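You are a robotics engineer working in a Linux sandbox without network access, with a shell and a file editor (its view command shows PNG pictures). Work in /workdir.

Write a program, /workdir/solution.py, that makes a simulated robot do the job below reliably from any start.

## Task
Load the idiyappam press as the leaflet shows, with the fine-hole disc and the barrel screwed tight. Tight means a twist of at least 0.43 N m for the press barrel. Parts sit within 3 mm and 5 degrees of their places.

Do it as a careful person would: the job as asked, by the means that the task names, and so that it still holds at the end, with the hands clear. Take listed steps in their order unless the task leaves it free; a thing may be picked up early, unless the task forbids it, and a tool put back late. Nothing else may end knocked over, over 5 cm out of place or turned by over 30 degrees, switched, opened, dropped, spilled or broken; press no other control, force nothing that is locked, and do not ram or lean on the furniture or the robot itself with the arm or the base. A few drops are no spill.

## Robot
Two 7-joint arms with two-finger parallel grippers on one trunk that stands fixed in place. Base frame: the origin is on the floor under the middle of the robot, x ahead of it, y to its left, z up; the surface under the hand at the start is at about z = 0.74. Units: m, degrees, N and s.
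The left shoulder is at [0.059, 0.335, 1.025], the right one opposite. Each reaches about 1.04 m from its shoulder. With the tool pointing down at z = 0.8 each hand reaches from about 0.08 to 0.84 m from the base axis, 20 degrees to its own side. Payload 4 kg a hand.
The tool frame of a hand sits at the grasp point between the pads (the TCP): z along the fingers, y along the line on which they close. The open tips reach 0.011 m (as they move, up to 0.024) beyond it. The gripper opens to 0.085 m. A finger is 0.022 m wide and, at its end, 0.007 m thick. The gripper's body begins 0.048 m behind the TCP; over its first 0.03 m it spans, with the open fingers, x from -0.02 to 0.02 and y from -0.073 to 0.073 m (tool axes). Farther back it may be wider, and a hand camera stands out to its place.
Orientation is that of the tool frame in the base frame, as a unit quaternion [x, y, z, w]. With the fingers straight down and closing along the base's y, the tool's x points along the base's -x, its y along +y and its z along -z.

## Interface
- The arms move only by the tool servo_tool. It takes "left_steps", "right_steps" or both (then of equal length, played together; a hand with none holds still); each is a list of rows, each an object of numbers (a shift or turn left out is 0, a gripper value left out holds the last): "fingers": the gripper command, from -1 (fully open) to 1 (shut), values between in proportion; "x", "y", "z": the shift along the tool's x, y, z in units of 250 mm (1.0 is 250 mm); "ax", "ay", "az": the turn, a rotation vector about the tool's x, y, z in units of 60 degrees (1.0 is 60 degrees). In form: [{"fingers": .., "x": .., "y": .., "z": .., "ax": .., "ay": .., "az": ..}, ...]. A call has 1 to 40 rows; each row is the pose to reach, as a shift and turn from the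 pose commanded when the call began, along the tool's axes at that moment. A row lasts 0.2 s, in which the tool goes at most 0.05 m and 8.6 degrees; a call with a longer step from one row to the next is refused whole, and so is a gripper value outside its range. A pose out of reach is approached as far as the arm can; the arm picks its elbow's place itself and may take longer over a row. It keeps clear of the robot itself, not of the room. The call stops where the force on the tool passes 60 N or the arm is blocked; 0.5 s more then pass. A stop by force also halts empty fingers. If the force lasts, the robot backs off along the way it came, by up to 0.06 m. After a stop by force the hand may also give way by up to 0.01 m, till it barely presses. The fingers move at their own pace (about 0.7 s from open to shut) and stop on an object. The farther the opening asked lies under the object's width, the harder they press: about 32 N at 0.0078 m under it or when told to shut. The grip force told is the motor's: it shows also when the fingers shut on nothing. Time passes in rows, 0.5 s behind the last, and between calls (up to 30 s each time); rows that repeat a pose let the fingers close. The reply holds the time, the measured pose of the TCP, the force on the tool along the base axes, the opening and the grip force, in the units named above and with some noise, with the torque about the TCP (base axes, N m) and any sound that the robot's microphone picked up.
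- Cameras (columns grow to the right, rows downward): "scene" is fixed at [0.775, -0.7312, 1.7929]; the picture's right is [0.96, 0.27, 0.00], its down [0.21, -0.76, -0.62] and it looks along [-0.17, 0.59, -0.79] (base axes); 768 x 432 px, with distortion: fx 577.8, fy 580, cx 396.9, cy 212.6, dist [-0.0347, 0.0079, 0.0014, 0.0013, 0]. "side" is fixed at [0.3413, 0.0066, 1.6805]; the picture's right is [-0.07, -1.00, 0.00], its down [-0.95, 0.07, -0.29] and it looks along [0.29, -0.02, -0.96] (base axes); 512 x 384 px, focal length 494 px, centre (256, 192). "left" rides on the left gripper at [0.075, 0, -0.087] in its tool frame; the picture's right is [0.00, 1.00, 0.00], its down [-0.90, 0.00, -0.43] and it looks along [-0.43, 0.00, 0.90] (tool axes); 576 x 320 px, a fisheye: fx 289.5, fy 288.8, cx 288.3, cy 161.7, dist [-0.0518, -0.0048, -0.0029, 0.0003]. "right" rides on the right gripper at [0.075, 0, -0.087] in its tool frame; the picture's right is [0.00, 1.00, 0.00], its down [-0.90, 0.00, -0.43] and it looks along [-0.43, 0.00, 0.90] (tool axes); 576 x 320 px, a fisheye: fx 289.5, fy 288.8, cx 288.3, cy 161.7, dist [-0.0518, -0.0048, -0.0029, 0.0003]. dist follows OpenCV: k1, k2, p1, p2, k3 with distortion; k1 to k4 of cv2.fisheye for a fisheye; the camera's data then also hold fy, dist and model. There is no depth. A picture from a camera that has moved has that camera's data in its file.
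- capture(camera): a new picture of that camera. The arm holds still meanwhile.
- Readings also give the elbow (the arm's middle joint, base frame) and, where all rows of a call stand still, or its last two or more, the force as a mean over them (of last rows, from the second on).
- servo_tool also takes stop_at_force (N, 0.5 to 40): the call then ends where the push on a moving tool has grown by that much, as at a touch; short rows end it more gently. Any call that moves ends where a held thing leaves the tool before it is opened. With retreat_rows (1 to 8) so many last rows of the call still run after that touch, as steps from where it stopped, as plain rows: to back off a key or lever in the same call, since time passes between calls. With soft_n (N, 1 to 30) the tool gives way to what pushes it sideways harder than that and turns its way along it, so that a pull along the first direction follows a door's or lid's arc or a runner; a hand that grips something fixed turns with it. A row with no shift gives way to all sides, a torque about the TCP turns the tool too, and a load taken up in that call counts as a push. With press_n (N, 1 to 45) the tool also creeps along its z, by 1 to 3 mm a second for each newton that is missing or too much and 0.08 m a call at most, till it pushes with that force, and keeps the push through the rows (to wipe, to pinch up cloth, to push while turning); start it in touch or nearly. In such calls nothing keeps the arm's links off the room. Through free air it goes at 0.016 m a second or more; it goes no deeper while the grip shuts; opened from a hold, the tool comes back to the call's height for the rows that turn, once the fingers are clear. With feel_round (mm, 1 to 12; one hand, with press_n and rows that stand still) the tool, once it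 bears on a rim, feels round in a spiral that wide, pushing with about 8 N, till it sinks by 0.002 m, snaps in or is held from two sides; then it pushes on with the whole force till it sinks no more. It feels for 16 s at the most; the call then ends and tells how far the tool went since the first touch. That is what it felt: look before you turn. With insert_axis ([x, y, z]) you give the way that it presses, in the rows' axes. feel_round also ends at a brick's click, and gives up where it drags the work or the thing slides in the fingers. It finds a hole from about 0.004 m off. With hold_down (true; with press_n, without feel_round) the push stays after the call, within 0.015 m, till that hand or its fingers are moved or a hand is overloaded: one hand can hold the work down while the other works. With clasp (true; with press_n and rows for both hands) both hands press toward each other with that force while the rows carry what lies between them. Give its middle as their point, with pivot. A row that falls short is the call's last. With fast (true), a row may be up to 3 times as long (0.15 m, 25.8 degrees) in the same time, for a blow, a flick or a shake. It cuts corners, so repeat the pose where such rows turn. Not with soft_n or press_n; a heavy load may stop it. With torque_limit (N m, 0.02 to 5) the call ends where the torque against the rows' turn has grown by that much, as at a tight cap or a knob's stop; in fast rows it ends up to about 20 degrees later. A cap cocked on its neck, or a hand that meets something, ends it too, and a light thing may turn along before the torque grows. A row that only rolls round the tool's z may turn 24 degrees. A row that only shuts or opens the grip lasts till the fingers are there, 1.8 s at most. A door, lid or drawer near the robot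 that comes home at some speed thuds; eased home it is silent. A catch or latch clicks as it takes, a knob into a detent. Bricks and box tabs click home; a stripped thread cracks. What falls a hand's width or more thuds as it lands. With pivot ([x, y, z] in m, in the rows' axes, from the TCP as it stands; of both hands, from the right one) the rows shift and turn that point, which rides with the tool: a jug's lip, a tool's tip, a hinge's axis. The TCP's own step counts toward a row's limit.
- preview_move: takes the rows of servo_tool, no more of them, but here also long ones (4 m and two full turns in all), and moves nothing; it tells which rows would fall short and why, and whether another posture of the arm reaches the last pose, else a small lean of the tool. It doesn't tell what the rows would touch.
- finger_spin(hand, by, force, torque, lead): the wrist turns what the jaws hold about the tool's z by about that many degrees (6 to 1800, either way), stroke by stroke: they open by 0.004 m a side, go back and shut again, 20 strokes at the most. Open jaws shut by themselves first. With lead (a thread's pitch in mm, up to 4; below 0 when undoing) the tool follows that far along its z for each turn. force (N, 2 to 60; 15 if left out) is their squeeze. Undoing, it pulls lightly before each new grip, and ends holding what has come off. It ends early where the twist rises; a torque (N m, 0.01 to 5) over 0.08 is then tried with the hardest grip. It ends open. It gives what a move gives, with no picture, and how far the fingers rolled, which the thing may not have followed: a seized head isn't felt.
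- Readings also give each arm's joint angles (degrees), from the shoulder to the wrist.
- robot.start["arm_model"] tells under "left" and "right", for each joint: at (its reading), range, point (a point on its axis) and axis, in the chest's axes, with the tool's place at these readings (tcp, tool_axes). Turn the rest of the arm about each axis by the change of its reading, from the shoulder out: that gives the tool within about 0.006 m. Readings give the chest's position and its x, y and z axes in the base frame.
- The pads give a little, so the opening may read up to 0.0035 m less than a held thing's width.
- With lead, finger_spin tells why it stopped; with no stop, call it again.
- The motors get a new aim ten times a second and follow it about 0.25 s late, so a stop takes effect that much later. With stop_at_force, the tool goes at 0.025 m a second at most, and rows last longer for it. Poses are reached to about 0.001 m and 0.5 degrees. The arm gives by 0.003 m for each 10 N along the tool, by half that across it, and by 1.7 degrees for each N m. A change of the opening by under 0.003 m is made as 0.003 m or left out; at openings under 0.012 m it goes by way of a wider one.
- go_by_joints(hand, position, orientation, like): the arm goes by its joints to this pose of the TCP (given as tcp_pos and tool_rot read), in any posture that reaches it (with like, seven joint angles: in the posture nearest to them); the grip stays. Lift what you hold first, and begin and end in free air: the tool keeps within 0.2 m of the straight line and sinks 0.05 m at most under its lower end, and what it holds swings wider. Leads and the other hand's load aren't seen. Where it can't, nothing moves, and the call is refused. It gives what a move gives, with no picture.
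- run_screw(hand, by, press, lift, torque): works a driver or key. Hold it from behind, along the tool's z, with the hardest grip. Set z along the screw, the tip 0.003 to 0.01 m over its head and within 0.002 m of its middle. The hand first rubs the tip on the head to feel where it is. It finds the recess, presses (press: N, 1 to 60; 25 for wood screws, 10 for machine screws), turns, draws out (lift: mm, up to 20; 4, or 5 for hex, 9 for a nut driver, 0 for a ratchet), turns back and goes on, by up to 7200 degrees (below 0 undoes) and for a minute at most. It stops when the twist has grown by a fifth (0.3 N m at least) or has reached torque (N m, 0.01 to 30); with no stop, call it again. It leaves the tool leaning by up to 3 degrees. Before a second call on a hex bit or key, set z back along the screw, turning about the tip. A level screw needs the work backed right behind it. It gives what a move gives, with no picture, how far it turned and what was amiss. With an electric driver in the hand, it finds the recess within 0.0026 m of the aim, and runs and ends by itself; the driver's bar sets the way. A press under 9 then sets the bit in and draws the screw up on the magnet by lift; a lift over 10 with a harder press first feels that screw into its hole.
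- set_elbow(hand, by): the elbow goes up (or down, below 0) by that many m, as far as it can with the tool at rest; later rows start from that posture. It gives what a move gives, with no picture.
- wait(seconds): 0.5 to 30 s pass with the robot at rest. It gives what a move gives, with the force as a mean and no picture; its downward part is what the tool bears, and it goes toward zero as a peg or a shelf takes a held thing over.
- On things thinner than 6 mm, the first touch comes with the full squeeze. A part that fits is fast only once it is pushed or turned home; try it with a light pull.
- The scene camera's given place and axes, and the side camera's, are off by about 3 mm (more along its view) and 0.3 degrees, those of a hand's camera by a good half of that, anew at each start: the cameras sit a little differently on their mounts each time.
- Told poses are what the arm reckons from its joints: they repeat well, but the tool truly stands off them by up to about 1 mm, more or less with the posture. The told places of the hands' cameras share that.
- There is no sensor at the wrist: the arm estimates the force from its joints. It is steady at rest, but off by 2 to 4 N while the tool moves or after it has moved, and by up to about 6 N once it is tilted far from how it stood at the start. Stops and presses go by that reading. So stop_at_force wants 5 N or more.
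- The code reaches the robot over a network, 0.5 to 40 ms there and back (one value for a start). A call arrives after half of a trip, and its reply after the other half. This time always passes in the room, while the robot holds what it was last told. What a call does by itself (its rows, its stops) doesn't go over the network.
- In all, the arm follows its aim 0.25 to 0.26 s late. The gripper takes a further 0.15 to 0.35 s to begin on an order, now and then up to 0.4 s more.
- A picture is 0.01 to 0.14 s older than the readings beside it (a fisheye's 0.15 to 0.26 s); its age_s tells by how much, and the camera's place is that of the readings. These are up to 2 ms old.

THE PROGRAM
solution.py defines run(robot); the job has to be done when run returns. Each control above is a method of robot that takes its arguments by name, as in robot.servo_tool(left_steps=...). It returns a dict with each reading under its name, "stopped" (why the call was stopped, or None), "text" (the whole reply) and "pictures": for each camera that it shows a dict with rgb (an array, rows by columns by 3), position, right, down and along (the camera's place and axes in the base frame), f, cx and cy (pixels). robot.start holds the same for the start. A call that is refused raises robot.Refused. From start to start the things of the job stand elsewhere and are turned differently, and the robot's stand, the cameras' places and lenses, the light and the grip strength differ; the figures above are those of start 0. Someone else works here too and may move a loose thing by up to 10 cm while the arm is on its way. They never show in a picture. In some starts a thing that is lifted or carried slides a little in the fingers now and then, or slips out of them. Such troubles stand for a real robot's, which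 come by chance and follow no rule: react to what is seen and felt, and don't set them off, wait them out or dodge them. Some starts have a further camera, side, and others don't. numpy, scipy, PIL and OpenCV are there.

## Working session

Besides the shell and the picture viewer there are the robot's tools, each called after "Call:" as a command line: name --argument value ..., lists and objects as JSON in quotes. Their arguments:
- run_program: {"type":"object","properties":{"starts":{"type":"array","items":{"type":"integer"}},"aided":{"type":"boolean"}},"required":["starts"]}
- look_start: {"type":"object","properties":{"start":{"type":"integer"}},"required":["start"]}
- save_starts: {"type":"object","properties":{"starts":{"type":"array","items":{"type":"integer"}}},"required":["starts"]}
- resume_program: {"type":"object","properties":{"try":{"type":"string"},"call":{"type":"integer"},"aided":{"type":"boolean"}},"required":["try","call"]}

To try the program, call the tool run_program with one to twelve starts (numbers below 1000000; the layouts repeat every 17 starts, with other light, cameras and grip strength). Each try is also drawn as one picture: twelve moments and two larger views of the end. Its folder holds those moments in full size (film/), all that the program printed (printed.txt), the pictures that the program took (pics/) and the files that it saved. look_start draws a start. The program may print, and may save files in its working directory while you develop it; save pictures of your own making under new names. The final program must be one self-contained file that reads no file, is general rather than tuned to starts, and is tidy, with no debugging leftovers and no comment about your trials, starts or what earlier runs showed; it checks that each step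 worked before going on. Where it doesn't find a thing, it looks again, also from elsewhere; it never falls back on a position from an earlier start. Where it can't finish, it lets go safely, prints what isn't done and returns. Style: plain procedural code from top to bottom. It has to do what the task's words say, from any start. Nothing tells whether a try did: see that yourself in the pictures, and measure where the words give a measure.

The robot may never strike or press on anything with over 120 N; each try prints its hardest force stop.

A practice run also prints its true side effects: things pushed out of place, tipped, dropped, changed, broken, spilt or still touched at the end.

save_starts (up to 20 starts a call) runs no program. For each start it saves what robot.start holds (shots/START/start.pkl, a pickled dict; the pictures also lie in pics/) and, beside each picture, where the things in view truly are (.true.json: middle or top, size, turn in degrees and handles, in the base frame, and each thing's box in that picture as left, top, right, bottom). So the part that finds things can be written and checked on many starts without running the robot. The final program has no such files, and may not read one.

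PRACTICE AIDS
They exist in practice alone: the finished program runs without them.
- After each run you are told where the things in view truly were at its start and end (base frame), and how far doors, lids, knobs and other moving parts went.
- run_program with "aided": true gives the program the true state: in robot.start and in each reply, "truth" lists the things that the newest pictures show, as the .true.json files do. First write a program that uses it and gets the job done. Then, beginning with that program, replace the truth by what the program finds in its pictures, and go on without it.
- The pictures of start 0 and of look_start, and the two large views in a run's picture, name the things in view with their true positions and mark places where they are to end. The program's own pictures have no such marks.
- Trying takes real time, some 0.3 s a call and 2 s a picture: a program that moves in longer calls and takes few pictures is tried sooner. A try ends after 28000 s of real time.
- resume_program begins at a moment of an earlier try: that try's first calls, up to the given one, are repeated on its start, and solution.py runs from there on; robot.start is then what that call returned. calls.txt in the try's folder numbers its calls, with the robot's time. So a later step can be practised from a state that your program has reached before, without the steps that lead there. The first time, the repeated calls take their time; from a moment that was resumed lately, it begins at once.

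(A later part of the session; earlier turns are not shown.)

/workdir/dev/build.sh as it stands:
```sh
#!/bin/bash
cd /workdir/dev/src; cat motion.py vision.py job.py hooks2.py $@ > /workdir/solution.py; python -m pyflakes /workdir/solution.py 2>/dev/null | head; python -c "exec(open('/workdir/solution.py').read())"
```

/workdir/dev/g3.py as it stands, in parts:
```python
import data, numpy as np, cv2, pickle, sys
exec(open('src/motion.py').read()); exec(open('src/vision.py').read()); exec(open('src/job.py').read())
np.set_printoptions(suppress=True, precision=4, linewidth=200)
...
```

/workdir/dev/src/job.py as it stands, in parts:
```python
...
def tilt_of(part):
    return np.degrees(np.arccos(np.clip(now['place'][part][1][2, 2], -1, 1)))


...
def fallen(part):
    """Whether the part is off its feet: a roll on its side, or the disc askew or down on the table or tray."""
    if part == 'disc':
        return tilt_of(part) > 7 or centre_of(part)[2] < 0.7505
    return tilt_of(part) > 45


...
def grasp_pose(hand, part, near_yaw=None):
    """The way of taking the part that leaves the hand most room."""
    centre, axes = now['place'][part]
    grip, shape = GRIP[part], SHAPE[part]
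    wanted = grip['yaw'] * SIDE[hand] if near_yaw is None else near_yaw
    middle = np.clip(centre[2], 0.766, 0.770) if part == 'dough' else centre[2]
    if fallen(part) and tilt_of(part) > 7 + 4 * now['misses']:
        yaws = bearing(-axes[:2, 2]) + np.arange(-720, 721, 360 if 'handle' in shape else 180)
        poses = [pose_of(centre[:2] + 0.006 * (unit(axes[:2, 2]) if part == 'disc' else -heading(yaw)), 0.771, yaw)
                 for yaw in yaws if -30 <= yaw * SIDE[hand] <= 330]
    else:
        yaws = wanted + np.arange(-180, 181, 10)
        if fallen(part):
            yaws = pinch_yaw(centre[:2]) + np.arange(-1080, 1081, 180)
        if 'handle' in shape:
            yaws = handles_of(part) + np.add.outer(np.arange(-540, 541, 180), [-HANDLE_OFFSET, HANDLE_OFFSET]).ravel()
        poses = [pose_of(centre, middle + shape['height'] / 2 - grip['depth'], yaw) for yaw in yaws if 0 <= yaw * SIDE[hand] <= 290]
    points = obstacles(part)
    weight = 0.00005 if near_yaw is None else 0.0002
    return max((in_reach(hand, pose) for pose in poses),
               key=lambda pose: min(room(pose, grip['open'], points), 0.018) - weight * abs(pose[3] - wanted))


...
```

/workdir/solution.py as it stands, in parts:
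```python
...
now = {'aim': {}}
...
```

```bash
cd /workdir/dev && cat src/motion.py src/vision.py; cat src/hooks2.py
```

```text
import numpy as np
import cv2
from scipy.spatial.transform import Rotation

DOWN = np.diag([-1.0, 1.0, -1.0])
SHOULDER = {'left': np.array([0.059, 0.335, 1.025]), 'right': np.array([0.059, -0.335, 1.025])}
SIDE = {'left': 1, 'right': -1}
WRIST_TO_TCP = 0.3095
REACH = 0.722
OPEN = 0.085
now = {'aim': {}}


def heading(degrees):
    return np.array([np.cos(np.radians(degrees)), np.sin(np.radians(degrees))])


def bearing(v):
    return np.degrees(np.arctan2(v[1], v[0]))


def nearest(angle, wanted, period=360.0):
    return wanted + (angle - wanted + period / 2) % period - period / 2


def pose_of(xy, z, yaw, lean=(0.0, 0.0)):
    return np.array([xy[0], xy[1], z, yaw, lean[0], lean[1]], float)


def axes_of(pose):
    lean = Rotation.from_rotvec([pose[5], -pose[4], 0.0], degrees=True)
    return (lean * Rotation.from_euler('z', pose[3], degrees=True)).as_matrix() @ DOWN


def reading(hand, name):
    return np.array(now['reply'][hand + '_' + name], float)


def measured(hand):
    axes = Rotation.from_quat(reading(hand, 'tool_rot')).as_matrix()
    out = axes[:2, 2]
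    lean = np.degrees(np.arctan2(np.linalg.norm(out), -axes[2, 2])) * out / (np.linalg.norm(out) + 1e-12)
    flat = axes_of(pose_of((0, 0), 0, 0, lean)) @ DOWN
    yaw = bearing((flat.T @ axes @ DOWN)[:2, 0])
    place = reading(hand, 'tcp_pos')
    return pose_of(place, place[2], nearest(yaw, now['aim'][hand][3]), lean)


def tip_length(gap):
    return np.sqrt(0.057 ** 2 - (gap / 2 - 0.0055) ** 2) - 0.0324


def in_reach(hand, pose, way=None):
    pose = pose.copy()
    out = pose[:2] - SHOULDER[hand][:2]
    way = out / np.linalg.norm(out) if way is None else way * np.sign(way @ out)
    for _ in range(70):
        if np.linalg.norm(pose[:3] - WRIST_TO_TCP * axes_of(pose)[:, 2] - SHOULDER[hand]) < REACH:
            break
        pose[4:] += 0.5 * way
    return pose


def play(hand, poses, gap=None, **options):
    start = now['aim'][hand]
    back = axes_of(start).T
    rows = []
    for pose in poses:
        if np.allclose(pose[4:], start[4:]):
            turn = np.array([0.0, 0.0, start[3] - pose[3]])
        else:
            turn = Rotation.from_matrix(back @ axes_of(pose)).as_rotvec(degrees=True)
        values = np.r_[back @ (pose[:3] - start[:3]) / 0.25, turn / 60]
        rows.append(dict(zip(('x', 'y', 'z', 'ax', 'ay', 'az'), values.tolist())))
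        if gap is not None:
            rows[-1]['fingers'] = float(np.clip(1 - 2 * gap / OPEN, -1, 1))
    now['reply'] = now['robot'].servo_tool(**{hand + '_steps': rows}, **options)
    now['aim'][hand] = poses[-1].copy()
    if now['reply']['stopped']:
        now['aim'][hand] = measured(hand)
    return not now['reply']['stopped']


def glide(hand, goal, speed=0.2, gap=None, spin=40.0, **options):
    start = now['aim'][hand].copy()
    change = goal - start
    if not np.allclose(change[[0, 1, 2, 4, 5]], 0):
        spin = min(spin, 40.0)
    seconds = max(np.linalg.norm(change[:3]) / speed, (abs(change[3]) + np.linalg.norm(change[4:])) / spin)
    count = max(1, int(np.ceil(seconds / 0.2)))
    poses = [start + change * (i + 1) / count for i in range(count)] + [goal]
    most = 40 if np.allclose(change[4:], 0) else 20
    for first in range(0, len(poses), most):
        if not play(hand, poses[first:first + most], gap, **options):
            return False
    return True


def move(hand, goal, speed=0.2, gap=None, **options):
    for _ in range(3):
        if not glide(hand, goal, speed, gap, **options):
            return False
        actual = measured(hand)
        if np.linalg.norm((actual - goal)[:3]) < 0.0016 and np.abs(actual - goal)[3:].max() < 1.2:
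            return True
        now['aim'][hand] = actual
    return np.linalg.norm((actual - goal)[:3]) < 0.004


def shifted(hand, dz=0.0, dyaw=0.0):
    return now['aim'][hand] + [0, 0, dz, dyaw, 0, 0]


def fingers(hand, gap):
    play(hand, [now['aim'][hand]] * 3, gap)
    return float(reading(hand, 'finger_gap'))


def rest(seconds=0.5):
    now['reply'] = now['robot'].wait(seconds=seconds)


def tuck_elbow(hand):
    """Bring the elbow back up where turning the wrist has swung it out."""
    out = now['aim'][hand][:2] - SHOULDER[hand][:2]
    if (reading(hand, 'elbow') - SHOULDER[hand])[:2] @ heading(bearing(out) + 90 * SIDE[hand]) > 0.08:
        now['reply'] = now['robot'].set_elbow(hand=hand, by=0.3)


def take_posture(hand, pose, like=(-13, 31, -49, 82, 23, 79, 143)):
    now['reply'] = now['robot'].go_by_joints(
        hand=hand, position=pose[:3].tolist(), like=list(like),
        orientation=Rotation.from_matrix(axes_of(pose)).as_quat().tolist())
    now['aim'][hand] = pose.copy()
    now['aim'][hand] = measured(hand)

TABLE = 0.74
UP = np.array([0.0, 0.0, 1.0])
SHAPE = {
    'ring': dict(height=0.022, top=(0.0283, 0.0108), side=0.0284, foot=(0.0283, -0.0096), bore=0.0254),
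    'disc': dict(height=0.002, top=(0.0246, 0.001), side=0.0245, foot=(0.0242, -0.001)),
    'barrel': dict(height=0.095, top=(0.0256, 0.0475), side=0.025, foot=(0.0252, -0.045), bore=0.0225, handle=0.034),
    'dough': dict(height=0.052, top=(0.0178, 0.024), side=0.0182, foot=(0.0178, -0.022)),
    'plunger': dict(height=0.102, top=(0.0214, 0.051), side=0.0207, foot=(0.0205, -0.0503), handle=0.0399),
}
SHAPE['press'] = dict(SHAPE['barrel'], foot=(0.0283, -0.054))
HIDDEN, SHARP, FAINT = 0, 1, 2
GOLD, WHITE, LIGHT, CLEAR = 0, 1, 2, 3


def unit(v):
    return v / (np.linalg.norm(v, axis=-1, keepdims=True) + 1e-12)


def turned(yaw):
    return Rotation.from_rotvec(np.multiply.outer(yaw, UP), degrees=True).as_matrix()


def circle(radius, z, count):
    angle = np.arange(count) * 2 * np.pi / count
    return np.stack([radius * np.cos(angle), radius * np.sin(angle), z + 0 * angle], -1)


def project(picture, points):
    x, y, z = np.moveaxis((points - picture['position']) @ picture['axes'], -1, 0)
    radius = np.hypot(x, y) + 1e-12
    angle = np.arctan2(radius, z)
    scale = angle * np.polyval(np.r_[picture['dist'][::-1], 1.0], angle ** 2) / radius
    return picture['f'] * x * scale + picture['cx'] - 0.5, picture['fy'] * y * scale + picture['cy'] - 0.5


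def colours_at(picture, points):
    u, v = (w.reshape(-1, w.shape[-1]).astype(np.float32) for w in project(picture, points))
    rows = [cv2.remap(picture['colours'], u[i:i + 30000], v[i:i + 30000], cv2.INTER_LINEAR,
                      borderMode=cv2.BORDER_REPLICATE) for i in range(0, len(u), 30000)]
    return np.concatenate(rows).reshape(points.shape[:-1] + (4,))


def prepare(picture, table_colour, tool, gap):
    log = np.log(cv2.GaussianBlur(picture['rgb'] * (128 / table_colour), (0, 0), 0.7) + 15)
    red, green, blue = np.moveaxis(log, -1, 0)
    clear = np.zeros(red.shape, np.uint8)
    cv2.circle(clear, (int(picture['cx']), int(picture['cy'])), 280, 1, -1)
    clear[:2] = clear[-2:] = 0
    tip = tip_length(gap)
    for side in (-1, 1):
        for x, y, z in (((-0.011, 0.011), (0.0, 0.009), (-0.05, 0.0)), ((-0.018, 0.018), (0.002, 0.04), (-0.09, -0.047))):
            box = np.array([[a, side * (gap / 2 + b), tip + c] for a in x for b in y for c in z])
            corners = np.stack(project(picture, tool[:3] + box @ axes_of(tool).T), -1)
            cv2.fillConvexPoly(clear, cv2.convexHull(corners.round().astype(np.int32)), 0)
    white = 2 * (red + blue) - 4 * green - 2 * np.maximum(np.abs(red - blue) - 0.2, 0)
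    glare = np.clip((cv2.GaussianBlur(picture['rgb'][..., :2].min(-1).astype(float), (0, 0), 0.7) - 225) / 20, 0, 1)
    gold = red - blue + glare * np.maximum(0.7 - red + blue, 0)
    picture['colours'] = np.dstack([gold, np.maximum(1.6 * white, -0.7), log.mean(-1), clear]).astype(np.float32)
    return picture


def end_edge(radius, z, side, eye):
    radial = circle(1.0, 0.0, 48)
    faces_seen = (eye @ radial.T > radius) * 1 + (side * (eye[..., 2:] - z) > 0)
    return [radius * radial + z * UP, np.cross(UP, radial), radial + side * UP, faces_seen]


def side_edges(radius, low, high, eye, count, kind):
    distance = np.hypot(eye[..., :1], eye[..., 1:2])
    spread = np.arccos(np.minimum(1, radius / distance)) * np.repeat([-1, 1], count)
    angle = np.arctan2(eye[..., 1:2], eye[..., :1]) + spread
    radial = np.stack([np.cos(angle), np.sin(angle), 0 * angle], -1)
    heights = np.tile(np.linspace(low, high, count + 2)[1:-1], 2)
    return [radius * radial + heights[:, None] * UP, UP, radial, np.where(spread != 0, kind, HIDDEN)]


def outline(part, centre, axes, eye, handles=True):
    shape = SHAPE[part]
    local_eye = np.einsum('...j,...jk->...k', eye - centre, axes)
    mirror = 'handle' in shape
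    top, foot = end_edge(*shape['top'], 1, local_eye), end_edge(*shape['foot'], -1, local_eye)
    if mirror:
        top[3] = np.minimum(top[3], SHARP)
    if part == 'plunger':
        foot[3] = np.where(foot[3], FAINT, HIDDEN)
    edges = [top, foot, side_edges(shape['side'], shape['foot'][1], shape['top'][1], local_eye,
                                   int(shape['height'] / 0.0061), FAINT if mirror else SHARP)]
    if 'bore' in shape:
        edges.append(end_edge(shape['bore'], shape['top'][1], 1, local_eye)[:3] + [np.full(48, FAINT)])
    if mirror and handles:
        for side in (-1, 1):
            frame, root = np.array([[0.0, side, 0], [0, 0, 1], [side, 0, 0]]), shape['handle'] * UP
            points, tangent, outward, kind = side_edges(0.0059, 0.04, 0.069, (local_eye - root) @ frame.T, 10, SHARP)
            edges.append([points @ frame + root, tangent @ frame, outward @ frame, kind])
    sizes = [local_eye.shape[:-1] + edge[3].shape[-1:] for edge in edges]
    points, tangent, outward = (np.concatenate([np.broadcast_to(edge[i], size + (3,)) for edge, size in zip(edges, sizes)], -2)
                                @ np.swapaxes(axes, -1, -2) for i in range(3))
    kind = np.concatenate([np.broadcast_to(edge[3], size) for edge, size in zip(edges, sizes)], -1)
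    points = points + centre[..., None, :]
    across = unit(np.cross(tangent, points - eye))
    across *= np.sign(np.sum(across * outward, -1, keepdims=True))
    return points, across, kind, np.linalg.norm(points - eye, axis=-1)


def tint(part):
    return WHITE if part == 'dough' else GOLD


def match(pictures, part, centres, axes, handles=True):
    total, seen = 0.0, 0.0
    for picture in pictures:
        points, across, kind, distance = outline(part, centres, axes, picture['position'], handles)
        step = across * np.maximum(2.2 * distance / picture['f'], 0.0025 if part == 'dough' else 0.001)[..., None]
        inside, outside = colours_at(picture, points - step), colours_at(picture, points + step)
        share = (kind == SHARP) * (outside[..., CLEAR] > 0.5) / np.sum(kind == SHARP, -1, keepdims=True)
        contrast = np.clip((inside - outside)[..., tint(part)] / 0.4, -0.5, 1)
        total = total + np.sum(share * contrast, -1) * face_fits(picture, part, centres, axes)
        seen = seen + np.sum(share, -1)
    return total / np.maximum(seen, min(1.5, 0.7 * len(pictures)))


def face_fits(picture, part, centres, axes):
    if 'handle' not in SHAPE[part] or np.min(axes[..., 2, 2]) < 0.7:
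        return 1.0
    radius, z = SHAPE[part]['top']
    middle, rim = (np.median(colours_at(picture, centres[..., None, :] + circle(r, z, 12) @ np.swapaxes(axes, -1, -2))[..., LIGHT], -1)
                   for r in (0.4 * radius, 0.94 * radius))
    hollow = np.clip((rim - middle - 0.1) / 0.3, 0, 1)
    return 1 - 0.4 * (hollow if part == 'plunger' else 1 - hollow)


def fine_holes(picture, centre, axes):
    points = np.array([circle(radius, 0.001, 120) for radius in np.linspace(0.008, 0.017, 19)])
    values = colours_at(picture, centre + points @ axes.T)
    dots = cv2.morphologyEx(values[..., LIGHT].copy(), cv2.MORPH_BLACKHAT, np.ones((9, 13), np.uint8)) * values[..., CLEAR]
    distance = np.linalg.norm(centre - picture['position'])
    return np.sort(dots.reshape(19, 8, 15).max((0, 2)))[2] * (distance / 0.2) ** 2


def search(pictures, part, stances, around, reach, step=0.003):
    offsets = np.stack(np.meshgrid(*[np.arange(-reach, reach, step)] * 2), -1).reshape(-1, 2)
    places = around[:2] + offsets[np.linalg.norm(offsets, axis=1) < reach]
    places = places[(places[:, 0] > 0.3) & (places[:, 0] < 0.88)]
    radius, top = SHAPE[part]['top']
    spins = turned(np.arange(0, 180, 3) if 'handle' in SHAPE[part] else np.zeros(1))
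    found = []
    for z, axes in stances:
        grid = np.c_[places, np.full(len(places), z)]
        rim = grid[:, None] + circle(0.9 * radius, top - 0.001, 12) @ axes.T
        likely = np.zeros(len(grid), bool)
        for picture in pictures:
            values = colours_at(picture, rim)
            likely |= np.sum((values[..., tint(part)] > 0.3) & (values[..., CLEAR] > 0.5), 1) >= 7
        grid = grid[likely]
        score = match(pictures, part, grid, axes, handles=False) if len(grid) else np.zeros(1)
        for _ in range(6):
            if score.max() < 0.3:
                break
            centre = grid[score.argmax()]
            score[np.linalg.norm(grid - centre, axis=1) < 0.012] = 0
            level = np.array([way for way in axes @ spins if abs(way[2, 0]) < 0.5])
            scores = match(pictures, part, np.tile(centre, (len(level), 1)), level)
            found.append((scores.max(), centre, level[scores.argmax()]))
    return sorted(found, key=lambda item: -item[0])


def slack(shift, turn=(0, 0, 0), frame=np.eye(3)):
    return np.kron(np.eye(2), frame) * np.r_[shift, turn]


def fit(pictures, part, centre, axes, freedom, widths=(5, 4, 3, 2, 1.5, 1.2, 1.2)):
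    offsets = np.arange(-12, 12.1, 0.5)
    places = (offsets[1:] + offsets[:-1]) / 2
    start_centre, start_axes, amounts = centre, axes, np.zeros(6)
    for width in np.maximum(widths, 4 if part == 'dough' else 0):
        stiffness, pull = np.eye(6), -amounts
        for picture in pictures:
            points, across, kind, distance = outline(part, centre, axes, picture['position'])
            pixel = distance[:, None] / picture['f']
            values = colours_at(picture, points[:, None] + (across * pixel)[:, None] * offsets[:, None])
            steps = 2 * (values[:, :-1] - values[:, 1:])
            colour = np.where(kind[:, None] == SHARP, np.maximum(steps[..., tint(part)], 0), 0.5 * steps[..., tint(part)])
            near = (colour ** 2 + 0.5 * steps[..., LIGHT] ** 2) * np.exp(-0.5 * (places / width) ** 2)
            found = near @ places / (near.sum(1) + 1e-9)
            weight = near.max(1) / (near.max(1) + 0.08 ** 2) / (1 + (2 * found / width) ** 2)
            weight *= np.choose(kind, [0, 1, 0.5]) * values[:, len(offsets) // 2, CLEAR]
            lever = np.hstack([across, np.radians(np.cross(points - centre, across))]) / pixel @ freedom
            stiffness = stiffness + (lever.T * weight) @ lever
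            pull = pull + (lever.T * weight) @ found
        amounts = amounts + np.linalg.solve(stiffness, pull)
        centre = start_centre + freedom[:3] @ amounts
        axes = Rotation.from_rotvec(freedom[3:] @ amounts, degrees=True).as_matrix() @ start_axes
    return centre, axes

# ---------------------------------------------------------------- development hooks
import pickle, sys, traceback
np.set_printoptions(suppress=True, linewidth=250, precision=4)
DATA, TRUTH, FULL, LOUD = [], {}, [], []
NAMES = {'press ring': 'ring', 'fine-hole disc': 'disc', 'press barrel': 'barrel', 'dough roll': 'dough', 'press plunger': 'plunger'}
_play, _look, _run, _print = play, look, run, print
def _log(loud, *a):
    FULL.append(' '.join(map(str, a)))
    if loud: _print(*a)
def print(*a): _log(True, *a)
def _truth(r):
    out = {NAMES.get(t['name'], t['name']): t for t in r.get('truth') or []}
    TRUTH.update(out); return out
def _stack(n=2):
    f = sys._getframe(n); out = []
    while f and f.f_code.co_name not in ('job', 'run'):
        if f.f_code.co_name not in ('glide', 'move', '<genexpr>', 'g'): out.append(f.f_code.co_name)
        f = f.f_back
    return '<'.join(out[:4])
def play(hand, poses, gap=None, **options):
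    ok = _play(hand, poses, gap, **options)
    r = now['reply']; _truth(r); m = measured(hand)
    snd = [l for l in r['text'].split('\n') if l and not l.startswith(('clock', 'left_', 'right_', 'chest', 'left joints', 'right joints', 'stopped', 'hardest press', 'stops so far'))]
    if snd or (r['stopped'] and 'as was asked' not in r['stopped']):
        LOUD.append(1)
        if len(LOUD) < 7: _print('!%.0f' % r['clock'], hand[0], _stack(), (r['stopped'] or '')[:70], str(snd)[:90])
    _log(False, '  %6.1f' % r['clock'], hand[0].upper(), _stack(), poses[-1][:3], np.round(poses[-1][3:], 1), 'err', np.round((m - poses[-1])[:3] * 1000, 1), np.round((m - poses[-1])[3:], 1),
          'gap', r[hand + '_finger_gap'], r[hand + '_grip_force'], 'F', r[hand + '_contact_force'], 'Mz', r[hand + '_moment'][2], 'E', np.round(r[hand + '_elbow'], 2), np.round(r[hand + '_joint angles']).astype(int), options or '', ('STOP ' + r['stopped'][:110]) if r['stopped'] else '', snd or '')
    return ok
class _Robot:
    def __init__(self, robot): self.robot = robot; self.calls = 0
    def __getattr__(self, name):
        a = getattr(self.robot, name)
        if not callable(a) or name == 'Refused': return a
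        def g(**kw):
            r = a(**kw); self.calls += 1; self.last = _truth(r); return r
        return g
def look(hand):
    pic = _look(hand)
    d = {k: v for k, v in pic.items() if k not in ('rgb', 'colours')}
    d['png'] = cv2.imencode('.png', np.ascontiguousarray(pic['rgb'][:, :, ::-1]))[1]
    d.update(truth=now['robot'].last, all_truth=dict(TRUTH), hand=hand, tag=_stack(), pose=measured(hand), gap=float(reading(hand, 'finger_gap')), clock=now['reply']['clock'],
             T=now['table colour'][hand], mount=now['mount'][hand], grip=now.get('grip'), call=now['robot'].calls, state=pickle.dumps({k: v for k, v in now.items() if k not in ('robot', 'reply', 'pictures')}))
    DATA.append(d); _log(False, 'PIC', len(DATA) - 1, 'call', now['robot'].calls, d['tag'])
    return pic
def _err(part, centre, axes, hand=None):
    t = TRUTH.get('barrel' if part == 'press' else part)
    tilt = np.degrees(np.arccos(min(1, axes[2, 2])))
    if not t: return '%s yaw %.1f tilt %.1f' % (centre, bearing(axes[:2, 0]), tilt)
    h = SHAPE[part]['height'] / 2
    return '%s err %s foot err %s yaw err %.1f tilt %.1f/%s' % (centre, np.round((centre - t['centre']) * 1000, 1), np.round((centre - axes[:, 2] * h - t['centre'])[:2] * 1000, 1), nearest(bearing(axes[:2, 0]) - t['yaw'], 0, 180) * ('handle' in SHAPE[part]), tilt, t['tilt'])
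_still_held, _recognise, _lower, _calibrate, _let_go = still_held, recognise, lower, calibrate, let_go_of_barrel
def still_held(hand, part):
    ok = _still_held(hand, part)
    if now['held']:
        c, a = now['place'][part]
        _log(not ok, 'HELD', len(DATA) - 1, part, ok, _err(part, c, a), 'm %.2f' % match(now['pictures'], part, c, a), 'off', np.round(now['held'][0] * 1000, 1))
    else:
        _log(True, 'LOST', len(DATA) - 1, part, 'gap', reading(hand, 'finger_gap'), {k: TRUTH.get(part, {}).get(k) for k in ('centre', 'tilt')})
    return ok
def recognise(pictures, part, reach, *a, **k):
    ok = _recognise(pictures, part, reach, *a, **k)
    c, ax = now['place'][part]
    _log(False, 'SEEN' if ok else 'UNSEEN', len(DATA) - 1, part, reach, _err(part, c, ax), 'm %.2f' % match(pictures, part, c, ax), _stack())
    return ok
def lower(hand, part, *a, **k):
    z = _lower(hand, part, *a, **k); _log(False, 'LOWERED', part, round(z, 4)); return z
def calibrate(hand, *a):
    _calibrate(hand, *a); _log(False, 'CALIBRATE', hand, now['mount'][hand] * 1000, _err('ring', *now['place']['ring']))
_tighten = tighten
def tighten(*a):
    t = _tighten(*a); _log(True, 'TWIST', np.round(t, 2)); return t
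_stands_in, _dough_is_in, _turn_tight = stands_in, dough_is_in, turn_tight
def stands_in(hand, part, target, z):
    ok = _stands_in(hand, part, target, z); _log(not ok, 'STANDS', part, ok, _err(part, *now['place'][part])); return ok
def dough_is_in(hand):
    ok = _dough_is_in(hand); _log(not ok, 'DOUGHIN', len(DATA) - 1, ok); return ok
def _loud(f):
    def g(*a, **k):
        _log(True, '%6.1f' % now['reply']['clock'], 'call', now['robot'].calls, f.__name__, *[x for x in a if isinstance(x, str)], 'from', _stack())
        return f(*a, **k)
    return g
hunt, put_down = _loud(hunt), _loud(put_down)
for _n in ('stand_up', 'pinch_up_disc'):
    if _n in globals(): globals()[_n] = _loud(globals()[_n])
def run(robot):
    _truth(robot.start)
    try:
        (globals().get('experiment') or _run)(_Robot(robot))
    except Exception as e:
        _log(True, traceback.format_exc()[-900:])
    _log(True, 'END %.0f s, %d calls, %d pictures' % (now['reply']['clock'], now['robot'].calls, len(DATA)))
    open('full.txt', 'w').write('\n'.join(FULL) + '\n')
    pickle.dump(DATA, open('data.pkl', 'wb'))

def resume_state(robot, hands):
    now.update(robot=robot, reply=robot.start, place={}, spares=[], plain=[], misses=0, held=None, mount={hand: np.zeros(3) for hand in SIDE})
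    now['table colour'] = {}
    for hand, yaw in hands.items():
        now['aim'][hand] = pose_of((0, 0), 0, yaw)
        now['aim'][hand] = measured(hand)
def resume(robot, run, pic):
    now.update(pickle.loads(pickle.load(open('/workdir/runs/%s/data.pkl' % run, 'rb'))[pic]['state']))
    now.update(robot=robot, reply=robot.start, pictures=[])
def truth_now(*parts):
    now['robot'].capture(camera='scene')
    return [(p, TRUTH[p]['centre'], TRUTH[p]['yaw'], TRUTH[p]['tilt']) for p in parts if p in TRUTH]
```

```bash
cd /workdir/dev && cp src/job.py src/job_057pre.py && python - <<'E'
s=open('src/job.py').read()
old="    if fallen(part) and tilt_of(part) > 7 + 4 * now['misses']:\n"
new="    if fallen(part) and tilt_of(part) > 5.5 + (4 * now['misses'] if now['misses'] % 2 else 0):\n"
assert old in s
s=s.replace(old,new)
open('src/job.py','w').write(s)
E
./build.sh && wc -l /workdir/solution.py
```

```text
1298 /workdir/solution.py
```

Call:
run_program --starts '[183,199,1005,1006,1007,1008,1009,1010,1011,1012,1013,1014]' --aided true

```text
start 183: the program ran to its end; ended at 544 s after 404 calls; force stops 0; side effects: none; picture: runs/057_start183/film.png
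truly, at the start (base frame, m): press ring middle [0.633, -0.03, 0.751], turned -75.0 degrees; fine-hole disc middle [0.604, 0.21, 0.757], turned -94.0 degrees; dough roll middle [0.607, -0.187, 0.77], turned -99.0 degrees; press plunger middle [0.699, -0.243, 0.795], turned -99.0 degrees; press barrel middle [0.709, 0.201, 0.791], turned -94.0 degrees; slot disc middle [0.599, 0.14, 0.757], turned -94.0 degrees; star disc middle [0.61, 0.279, 0.757], turned -94.0 degrees; green tray middle [0.655, -0.235, 0.745], turned -99.0 degrees; blue tray middle [0.659, 0.205, 0.748], turned -94.0 degrees
truly, at the end (base frame, m): press ring middle [0.447, 0.001, 0.751], turned 159.0 degrees; fine-hole disc middle [0.447, 0.0, 0.745], turned 167.0 degrees; dough roll middle [0.448, 0.004, 0.772], turned -104.0 degrees; press plunger middle [0.447, 0.001, 0.849], turned -53.0 degrees; press barrel middle [0.447, 0.001, 0.794], turned 126.0 degrees; star disc middle [0.61, 0.279, 0.757], turned -94.0 degrees; slot disc middle [0.599, 0.14, 0.757], turned -94.0 degrees; green tray middle [0.655, -0.235, 0.745], turned -99.0 degrees; blue tray middle [0.659, 0.205, 0.748], turned -94.0 degrees
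!38 r shift_held<carry<set_ring stopped in row 4 (right hand): the held thing left the tool; the comma []
LOST 8 ring gap 0.0475 {'centre': [0.599, -0.026, 0.751], 'tilt': 0}
  37.6 call 27 put_down right ring from set_ring
!58 r shift_held<carry<set_ring stopped in row 4 (right hand): the held thing left the tool; the comma []
LOST 16 ring gap 0.0485 {'centre': [0.495, -0.006, 0.751], 'tilt': 0}
  57.9 call 49 put_down right ring from set_ring
TWIST 0.88
The press is loaded.
END 544 s, 404 calls, 105 pictures

start 199: the program ran to its end; ended at 582 s after 428 calls; force stops 0; side effects: none; picture: runs/057_start199/film.png
truly, at the start (base frame, m): press ring middle [0.665, -0.065, 0.751], turned -92.0 degrees; fine-hole disc middle [0.602, 0.174, 0.757], turned -103.0 degrees; dough roll middle [0.582, -0.245, 0.77], turned -74.0 degrees; press plunger middle [0.689, -0.255, 0.795], turned -74.0 degrees; press barrel middle [0.705, 0.151, 0.791], turned -103.0 degrees; slot disc middle [0.587, 0.106, 0.757], turned -103.0 degrees; star disc middle [0.618, 0.243, 0.757], turned -103.0 degrees; blue tray middle [0.656, 0.162, 0.748], turned -103.0 degrees; green tray middle [0.646, -0.268, 0.745], turned -74.0 degrees
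truly, at the end (base frame, m): press ring middle [0.454, -0.002, 0.751], turned 136.0 degrees; fine-hole disc middle [0.454, -0.002, 0.745], turned -150.0 degrees; dough roll middle [0.454, -0.003, 0.772], turned -74.0 degrees; press plunger middle [0.453, -0.002, 0.849], turned -56.0 degrees; press barrel middle [0.454, -0.002, 0.794], turned 123.0 degrees; star disc middle [0.617, 0.243, 0.757], turned -103.0 degrees; green tray middle [0.646, -0.268, 0.745], turned -74.0 degrees; slot disc middle [0.586, 0.106, 0.757], turned -103.0 degrees; blue tray middle [0.655, 0.162, 0.748], turned -103.0 degrees
!100 l shift_held<carry<bring_over<insert stopped in row 4 (left hand): the held thing left the tool; the comman []
LOST 27 disc gap 0.0444 {'centre': [0.576, 0.18, 0.752], 'tilt': 18}
 100.2 call 83 put_down left disc from load<load_disc
 103.1 call 85 hunt left disc from load<load_disc
 117.3 call 99 pinch_up_disc left from close_on<pick<load<load_disc
 129.6 call 105 put_down left disc from pick<load<load_disc
!134 l shift_held<carry<put_down<pick stopped in row 4 (left hand): the held thing left the tool; the comman []
LOST 35 disc gap 0.0447 {'centre': [0.511, 0.222, 0.741], 'tilt': 0}
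 136.8 call 113 hunt left disc from pick<load<load_disc
 149.9 call 127 pinch_up_disc left from close_on<pick<load<load_disc
TWIST 0.92
The press is loaded.
END 582 s, 428 calls, 110 pictures

start 1005: the program ran to its end; ended at 530 s after 378 calls; force stops 0; side effects: none; picture: runs/057_start1005/film.png
truly, at the start (base frame, m): press ring middle [0.597, 0.052, 0.751], turned -105.0 degrees; fine-hole disc middle [0.566, 0.242, 0.757], turned -91.0 degrees; dough roll middle [0.559, -0.142, 0.77], turned -92.0 degrees; press plunger middle [0.657, -0.186, 0.795], turned -92.0 degrees; press barrel middle [0.671, 0.24, 0.791], turned -91.0 degrees; slot disc middle [0.564, 0.172, 0.757], turned -91.0 degrees; star disc middle [0.567, 0.312, 0.757], turned -91.0 degrees; green tray middle [0.612, -0.185, 0.745], turned -92.0 degrees; blue tray middle [0.621, 0.241, 0.748], turned -91.0 degrees
truly, at the end (base frame, m): press ring middle [0.461, -0.001, 0.751], turned 113.0 degrees; fine-hole disc middle [0.46, -0.002, 0.745], turned 154.0 degrees; dough roll middle [0.46, -0.002, 0.772], turned -94.0 degrees; press plunger middle [0.46, -0.001, 0.849], turned -64.0 degrees; press barrel middle [0.461, -0.001, 0.794], turned 114.0 degrees; star disc middle [0.567, 0.312, 0.757], turned -91.0 degrees; slot disc middle [0.564, 0.172, 0.757], turned -91.0 degrees; blue tray middle [0.621, 0.241, 0.748], turned -91.0 degrees; green tray middle [0.612, -0.185, 0.745], turned -92.0 degrees
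TWIST 0.92
 412.1 call 269 hunt right dough from pick<load<load_dough
 418.6 call 276 hunt right dough from find<pick<load<load_dough
The press is loaded.
END 530 s, 378 calls, 95 pictures

start 1006: the program ran to its end; ended at 521 s after 376 calls; force stops 0; side effects: none; picture: runs/057_start1006/film.png
truly, at the start (base frame, m): press ring middle [0.652, -0.071, 0.751], turned -88.0 degrees; fine-hole disc middle [0.593, 0.16, 0.757], turned -88.0 degrees; dough roll middle [0.603, -0.259, 0.77], turned -95.0 degrees; press plunger middle [0.699, -0.308, 0.795], turned -95.0 degrees; press barrel middle [0.698, 0.163, 0.791], turned -88.0 degrees; green tray middle [0.654, -0.304, 0.745], turned -95.0 degrees; slot disc middle [0.595, 0.09, 0.757], turned -88.0 degrees; star disc middle [0.59, 0.23, 0.757], turned -88.0 degrees; blue tray middle [0.648, 0.162, 0.748], turned -88.0 degrees
truly, at the end (base frame, m): press ring middle [0.446, 0.0, 0.751], turned 137.0 degrees; fine-hole disc middle [0.447, -0.001, 0.745], turned 166.0 degrees; dough roll middle [0.446, 0.0, 0.772], turned -93.0 degrees; press plunger middle [0.446, -0.001, 0.849], turned -56.0 degrees; press barrel middle [0.446, 0.0, 0.794], turned 123.0 degrees; star disc middle [0.59, 0.23, 0.757], turned -88.0 degrees; green tray middle [0.654, -0.304, 0.745], turned -95.0 degrees; blue tray middle [0.648, 0.162, 0.748], turned -88.0 degrees; slot disc middle [0.595, 0.09, 0.757], turned -88.0 degrees
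TWIST 0.9
The press is loaded.
END 521 s, 376 calls, 95 pictures

start 1007: the program ran to its end; ended at 529 s after 378 calls; force stops 0; side effects: none; picture: runs/057_start1007/film.png
truly, at the start (base frame, m): press ring middle [0.645, 0.004, 0.751], turned -89.0 degrees; fine-hole disc middle [0.602, 0.178, 0.757], turned -80.0 degrees; dough roll middle [0.603, -0.19, 0.77], turned -88.0 degrees; press plunger middle [0.704, -0.226, 0.795], turned -88.0 degrees; press barrel middle [0.705, 0.196, 0.791], turned -80.0 degrees; star disc middle [0.59, 0.247, 0.757], turned -80.0 degrees; green tray middle [0.659, -0.228, 0.745], turned -88.0 degrees; slot disc middle [0.614, 0.109, 0.757], turned -80.0 degrees; blue tray middle [0.656, 0.187, 0.748], turned -80.0 degrees
truly, at the end (base frame, m): press ring middle [0.453, 0.001, 0.751], turned 132.0 degrees; fine-hole disc middle [0.454, 0.001, 0.745], turned 159.0 degrees; dough roll middle [0.453, 0.001, 0.772], turned -95.0 degrees; press plunger middle [0.453, 0.001, 0.849], turned -61.0 degrees; press barrel middle [0.453, 0.001, 0.794], turned 118.0 degrees; star disc middle [0.59, 0.247, 0.757], turned -80.0 degrees; green tray middle [0.659, -0.228, 0.745], turned -88.0 degrees; blue tray middle [0.656, 0.187, 0.748], turned -80.0 degrees; slot disc middle [0.614, 0.109, 0.757], turned -80.0 degrees
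TWIST 0.9
The press is loaded.
END 529 s, 378 calls, 94 pictures

start 1008: the program ran to its end; ended at 634 s after 437 calls; force stops 0; side effects: none; picture: runs/057_start1008/film.png
truly, at the start (base frame, m): press ring middle [0.645, 0.0, 0.751], turned -82.0 degrees; fine-hole disc middle [0.596, 0.191, 0.757], turned -76.0 degrees; dough roll middle [0.612, -0.196, 0.77], turned -88.0 degrees; press plunger middle [0.714, -0.232, 0.795], turned -88.0 degrees; press barrel middle [0.698, 0.216, 0.791], turned -76.0 degrees; star disc middle [0.579, 0.259, 0.757], turned -76.0 degrees; slot disc middle [0.613, 0.123, 0.757], turned -76.0 degrees; blue tray middle [0.649, 0.204, 0.748], turned -76.0 degrees; green tray middle [0.669, -0.234, 0.745], turned -88.0 degrees
truly, at the end (base frame, m): press ring middle [0.454, 0.007, 0.751], turned 156.0 degrees; fine-hole disc middle [0.455, 0.006, 0.745], turned 176.0 degrees; dough roll middle [0.455, 0.007, 0.772], turned -96.0 degrees; press plunger middle [0.455, 0.006, 0.849], turned -46.0 degrees; press barrel middle [0.454, 0.007, 0.794], turned 133.0 degrees; star disc middle [0.579, 0.259, 0.757], turned -76.0 degrees; blue tray middle [0.649, 0.204, 0.748], turned -76.0 degrees; slot disc middle [0.613, 0.123, 0.757], turned -76.0 degrees; green tray middle [0.669, -0.234, 0.745], turned -88.0 degrees
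!40 l shift_held<carry<set_ring stopped in row 4 (left hand): the held thing left the tool; the comman []
LOST 8 ring gap 0.0483 {'centre': [0.607, 0.003, 0.751], 'tilt': 0}
  39.6 call 26 put_down left ring from set_ring
TWIST 0.6
TWIST 0.86
The press is loaded.
END 634 s, 437 calls, 100 pictures

start 1009: the program ran to its end; ended at 622 s after 450 calls; force stops 0; side effects: none; picture: runs/057_start1009/film.png
truly, at the start (base frame, m): press ring middle [0.711, -0.038, 0.751], turned -109.0 degrees; fine-hole disc middle [0.649, 0.216, 0.757], turned -105.0 degrees; dough roll middle [0.668, -0.18, 0.77], turned -93.0 degrees; press plunger middle [0.765, -0.226, 0.795], turned -93.0 degrees; press barrel middle [0.751, 0.189, 0.791], turned -105.0 degrees; slot disc middle [0.631, 0.149, 0.757], turned -105.0 degrees; star disc middle [0.668, 0.284, 0.757], turned -105.0 degrees; blue tray middle [0.703, 0.202, 0.748], turned -105.0 degrees; green tray middle [0.72, -0.223, 0.745], turned -93.0 degrees
truly, at the end (base frame, m): press ring middle [0.463, -0.013, 0.751], turned 114.0 degrees; fine-hole disc middle [0.463, -0.014, 0.745], turned 87.0 degrees; dough roll middle [0.462, -0.013, 0.772], turned -93.0 degrees; press plunger middle [0.462, -0.013, 0.849], turned -61.0 degrees; press barrel middle [0.463, -0.013, 0.794], turned 118.0 degrees; star disc middle [0.668, 0.283, 0.757], turned -105.0 degrees; slot disc middle [0.632, 0.148, 0.757], turned -105.0 degrees; blue tray middle [0.703, 0.201, 0.748], turned -105.0 degrees; green tray middle [0.72, -0.223, 0.745], turned -93.0 degrees
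!38 r shift_held<carry<set_ring stopped in row 4 (right hand): the held thing left the tool; the comma []
LOST 7 ring gap 0.0399 {'centre': [0.712, -0.038, 0.751], 'tilt': 0}
  37.5 call 25 put_down right ring from set_ring
HELD 46 barrel False [0.7377 0.1678 0.7909] err [ 0.7 -1.2 -1.1] foot err [ 0.7 -1. ] yaw err -0.1 tilt 0.3/0 m 0.95 off [-1.3 -1.1 52.1]
 162.5 call 140 put_down left barrel from load<load_barrel
 180.2 call 152 hunt left barrel from load<load_barrel
HELD 61 barrel False [0.6585 0.0769 0.8057] err [ 5.5  7.9 -5.3] foot err [ 9.5 14.7] yaw err 2.4 tilt 9.6/2 m 0.91 off [-9.1 -0.3 44.6]
 214.1 call 179 put_down left barrel from load<load_barrel
 229.2 call 189 hunt left barrel from load<load_barrel
TWIST 0.91
The press is loaded.
END 622 s, 450 calls, 120 pictures

start 1010: the program ran to its end; ended at 518 s after 358 calls; force stops 0; side effects: none; picture: runs/057_start1010/film.png
truly, at the start (base frame, m): press ring middle [0.577, -0.037, 0.751], turned -115.0 degrees; fine-hole disc middle [0.556, 0.187, 0.757], turned -87.0 degrees; dough roll middle [0.564, -0.188, 0.77], turned -100.0 degrees; press plunger middle [0.656, -0.244, 0.795], turned -100.0 degrees; press barrel middle [0.66, 0.192, 0.791], turned -87.0 degrees; slot disc middle [0.559, 0.117, 0.757], turned -87.0 degrees; star disc middle [0.552, 0.257, 0.757], turned -87.0 degrees; blue tray middle [0.61, 0.19, 0.748], turned -87.0 degrees; green tray middle [0.612, -0.237, 0.745], turned -100.0 degrees
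truly, at the end (base frame, m): press ring middle [0.452, -0.047, 0.751], turned 115.0 degrees; fine-hole disc middle [0.452, -0.047, 0.745], turned 172.0 degrees; dough roll middle [0.451, -0.046, 0.772], turned -97.0 degrees; press plunger middle [0.452, -0.046, 0.849], turned -54.0 degrees; press barrel middle [0.452, -0.047, 0.794], turned 125.0 degrees; star disc middle [0.552, 0.257, 0.757], turned -87.0 degrees; green tray middle [0.612, -0.236, 0.745], turned -100.0 degrees; blue tray middle [0.611, 0.19, 0.748], turned -87.0 degrees; slot disc middle [0.559, 0.117, 0.757], turned -87.0 degrees
TWIST 1.04
The press is loaded.
END 518 s, 358 calls, 87 pictures

start 1011: the program ran to its end; ended at 527 s after 384 calls; force stops 0; side effects: none; picture: runs/057_start1011/film.png
truly, at the start (base frame, m): press ring middle [0.66, -0.072, 0.751], turned -95.0 degrees; fine-hole disc middle [0.59, 0.14, 0.757], turned -97.0 degrees; dough roll middle [0.603, -0.249, 0.77], turned -91.0 degrees; press plunger middle [0.702, -0.29, 0.795], turned -91.0 degrees; press barrel middle [0.694, 0.128, 0.791], turned -97.0 degrees; star disc middle [0.598, 0.21, 0.757], turned -97.0 degrees; slot disc middle [0.581, 0.071, 0.757], turned -97.0 degrees; blue tray middle [0.644, 0.134, 0.748], turned -97.0 degrees; green tray middle [0.657, -0.29, 0.745], turned -91.0 degrees
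truly, at the end (base frame, m): press ring middle [0.451, 0.0, 0.751], turned 136.0 degrees; fine-hole disc middle [0.451, 0.0, 0.745], turned 165.0 degrees; dough roll middle [0.451, 0.0, 0.772], turned -93.0 degrees; press plunger middle [0.451, 0.001, 0.849], turned -53.0 degrees; press barrel middle [0.451, 0.0, 0.794], turned 126.0 degrees; star disc middle [0.598, 0.21, 0.757], turned -97.0 degrees; green tray middle [0.657, -0.29, 0.745], turned -91.0 degrees; slot disc middle [0.581, 0.071, 0.757], turned -97.0 degrees; blue tray middle [0.644, 0.134, 0.748], turned -97.0 degrees
  31.2 call 18 hunt right ring from pick<set_ring
TWIST 0.93
The press is loaded.
END 527 s, 384 calls, 98 pictures

start 1012: the program ran to its end; ended at 537 s after 374 calls; force stops 0; side effects: none; picture: runs/057_start1012/film.png
truly, at the start (base frame, m): press ring middle [0.652, 0.046, 0.751], turned -77.0 degrees; fine-hole disc middle [0.607, 0.253, 0.757], turned -86.0 degrees; dough roll middle [0.612, -0.149, 0.77], turned -101.0 degrees; press plunger middle [0.702, -0.208, 0.795], turned -101.0 degrees; press barrel middle [0.712, 0.261, 0.791], turned -86.0 degrees; slot disc middle [0.613, 0.184, 0.757], turned -86.0 degrees; star disc middle [0.602, 0.323, 0.757], turned -86.0 degrees; blue tray middle [0.662, 0.257, 0.748], turned -86.0 degrees; green tray middle [0.658, -0.199, 0.745], turned -101.0 degrees
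truly, at the end (base frame, m): press ring middle [0.456, -0.001, 0.751], turned 152.0 degrees; fine-hole disc middle [0.456, -0.001, 0.745], turned 162.0 degrees; dough roll middle [0.457, -0.001, 0.772], turned -101.0 degrees; press plunger middle [0.456, -0.001, 0.849], turned -52.0 degrees; press barrel middle [0.456, -0.001, 0.794], turned 127.0 degrees; star disc middle [0.602, 0.323, 0.757], turned -86.0 degrees; slot disc middle [0.613, 0.184, 0.757], turned -86.0 degrees; blue tray middle [0.662, 0.258, 0.748], turned -86.0 degrees; green tray middle [0.658, -0.199, 0.745], turned -101.0 degrees
TWIST 0.86
The press is loaded.
END 537 s, 374 calls, 95 pictures

start 1013: the program ran to its end; ended at 527 s after 380 calls; force stops 0; side effects: none; picture: runs/057_start1013/film.png
truly, at the start (base frame, m): press ring middle [0.696, -0.036, 0.751], turned -84.0 degrees; fine-hole disc middle [0.658, 0.185, 0.757], turned -83.0 degrees; dough roll middle [0.668, -0.196, 0.77], turned -91.0 degrees; press plunger middle [0.767, -0.237, 0.795], turned -91.0 degrees; press barrel middle [0.762, 0.198, 0.791], turned -83.0 degrees; star disc middle [0.649, 0.254, 0.757], turned -83.0 degrees; slot disc middle [0.666, 0.115, 0.757], turned -83.0 degrees; blue tray middle [0.712, 0.192, 0.748], turned -83.0 degrees
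truly, at the end (base frame, m): press ring middle [0.457, -0.006, 0.751], turned 137.0 degrees; fine-hole disc middle [0.457, -0.007, 0.745], turned 159.0 degrees; dough roll middle [0.457, -0.006, 0.772], turned -93.0 degrees; press plunger middle [0.457, -0.006, 0.849], turned -60.0 degrees; press barrel middle [0.457, -0.006, 0.794], turned 118.0 degrees; star disc middle [0.649, 0.254, 0.757], turned -83.0 degrees; slot disc middle [0.667, 0.115, 0.757], turned -83.0 degrees; green tray middle [0.722, -0.236, 0.745], turned -91.0 degrees; blue tray middle [0.712, 0.192, 0.748], turned -83.0 degrees
TWIST 0.79
The press is loaded.
END 527 s, 380 calls, 95 pictures

start 1014: the program ran to its end; ended at 518 s after 370 calls; force stops 0; side effects: none; picture: runs/057_start1014/film.png
truly, at the start (base frame, m): press ring middle [0.661, -0.079, 0.751], turned -104.0 degrees; fine-hole disc middle [0.6, 0.117, 0.757], turned -77.0 degrees; dough roll middle [0.607, -0.247, 0.77], turned -89.0 degrees; press plunger middle [0.708, -0.285, 0.795], turned -89.0 degrees; press barrel middle [0.702, 0.141, 0.791], turned -77.0 degrees; star disc middle [0.584, 0.185, 0.757], turned -77.0 degrees; slot disc middle [0.616, 0.049, 0.757], turned -77.0 degrees; blue tray middle [0.653, 0.129, 0.748], turned -77.0 degrees; green tray middle [0.663, -0.286, 0.745], turned -89.0 degrees
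truly, at the end (base frame, m): press ring middle [0.461, 0.004, 0.751], turned 115.0 degrees; fine-hole disc middle [0.461, 0.004, 0.745], turned 157.0 degrees; dough roll middle [0.46, 0.004, 0.772], turned -96.0 degrees; press plunger middle [0.46, 0.004, 0.849], turned -61.0 degrees; press barrel middle [0.461, 0.004, 0.794], turned 117.0 degrees; star disc middle [0.584, 0.185, 0.757], turned -77.0 degrees; green tray middle [0.663, -0.286, 0.745], turned -89.0 degrees; blue tray middle [0.653, 0.129, 0.748], turned -77.0 degrees; slot disc middle [0.615, 0.049, 0.757], turned -77.0 degrees
TWIST 0.82
The press is loaded.
END 518 s, 370 calls, 91 pictures
```

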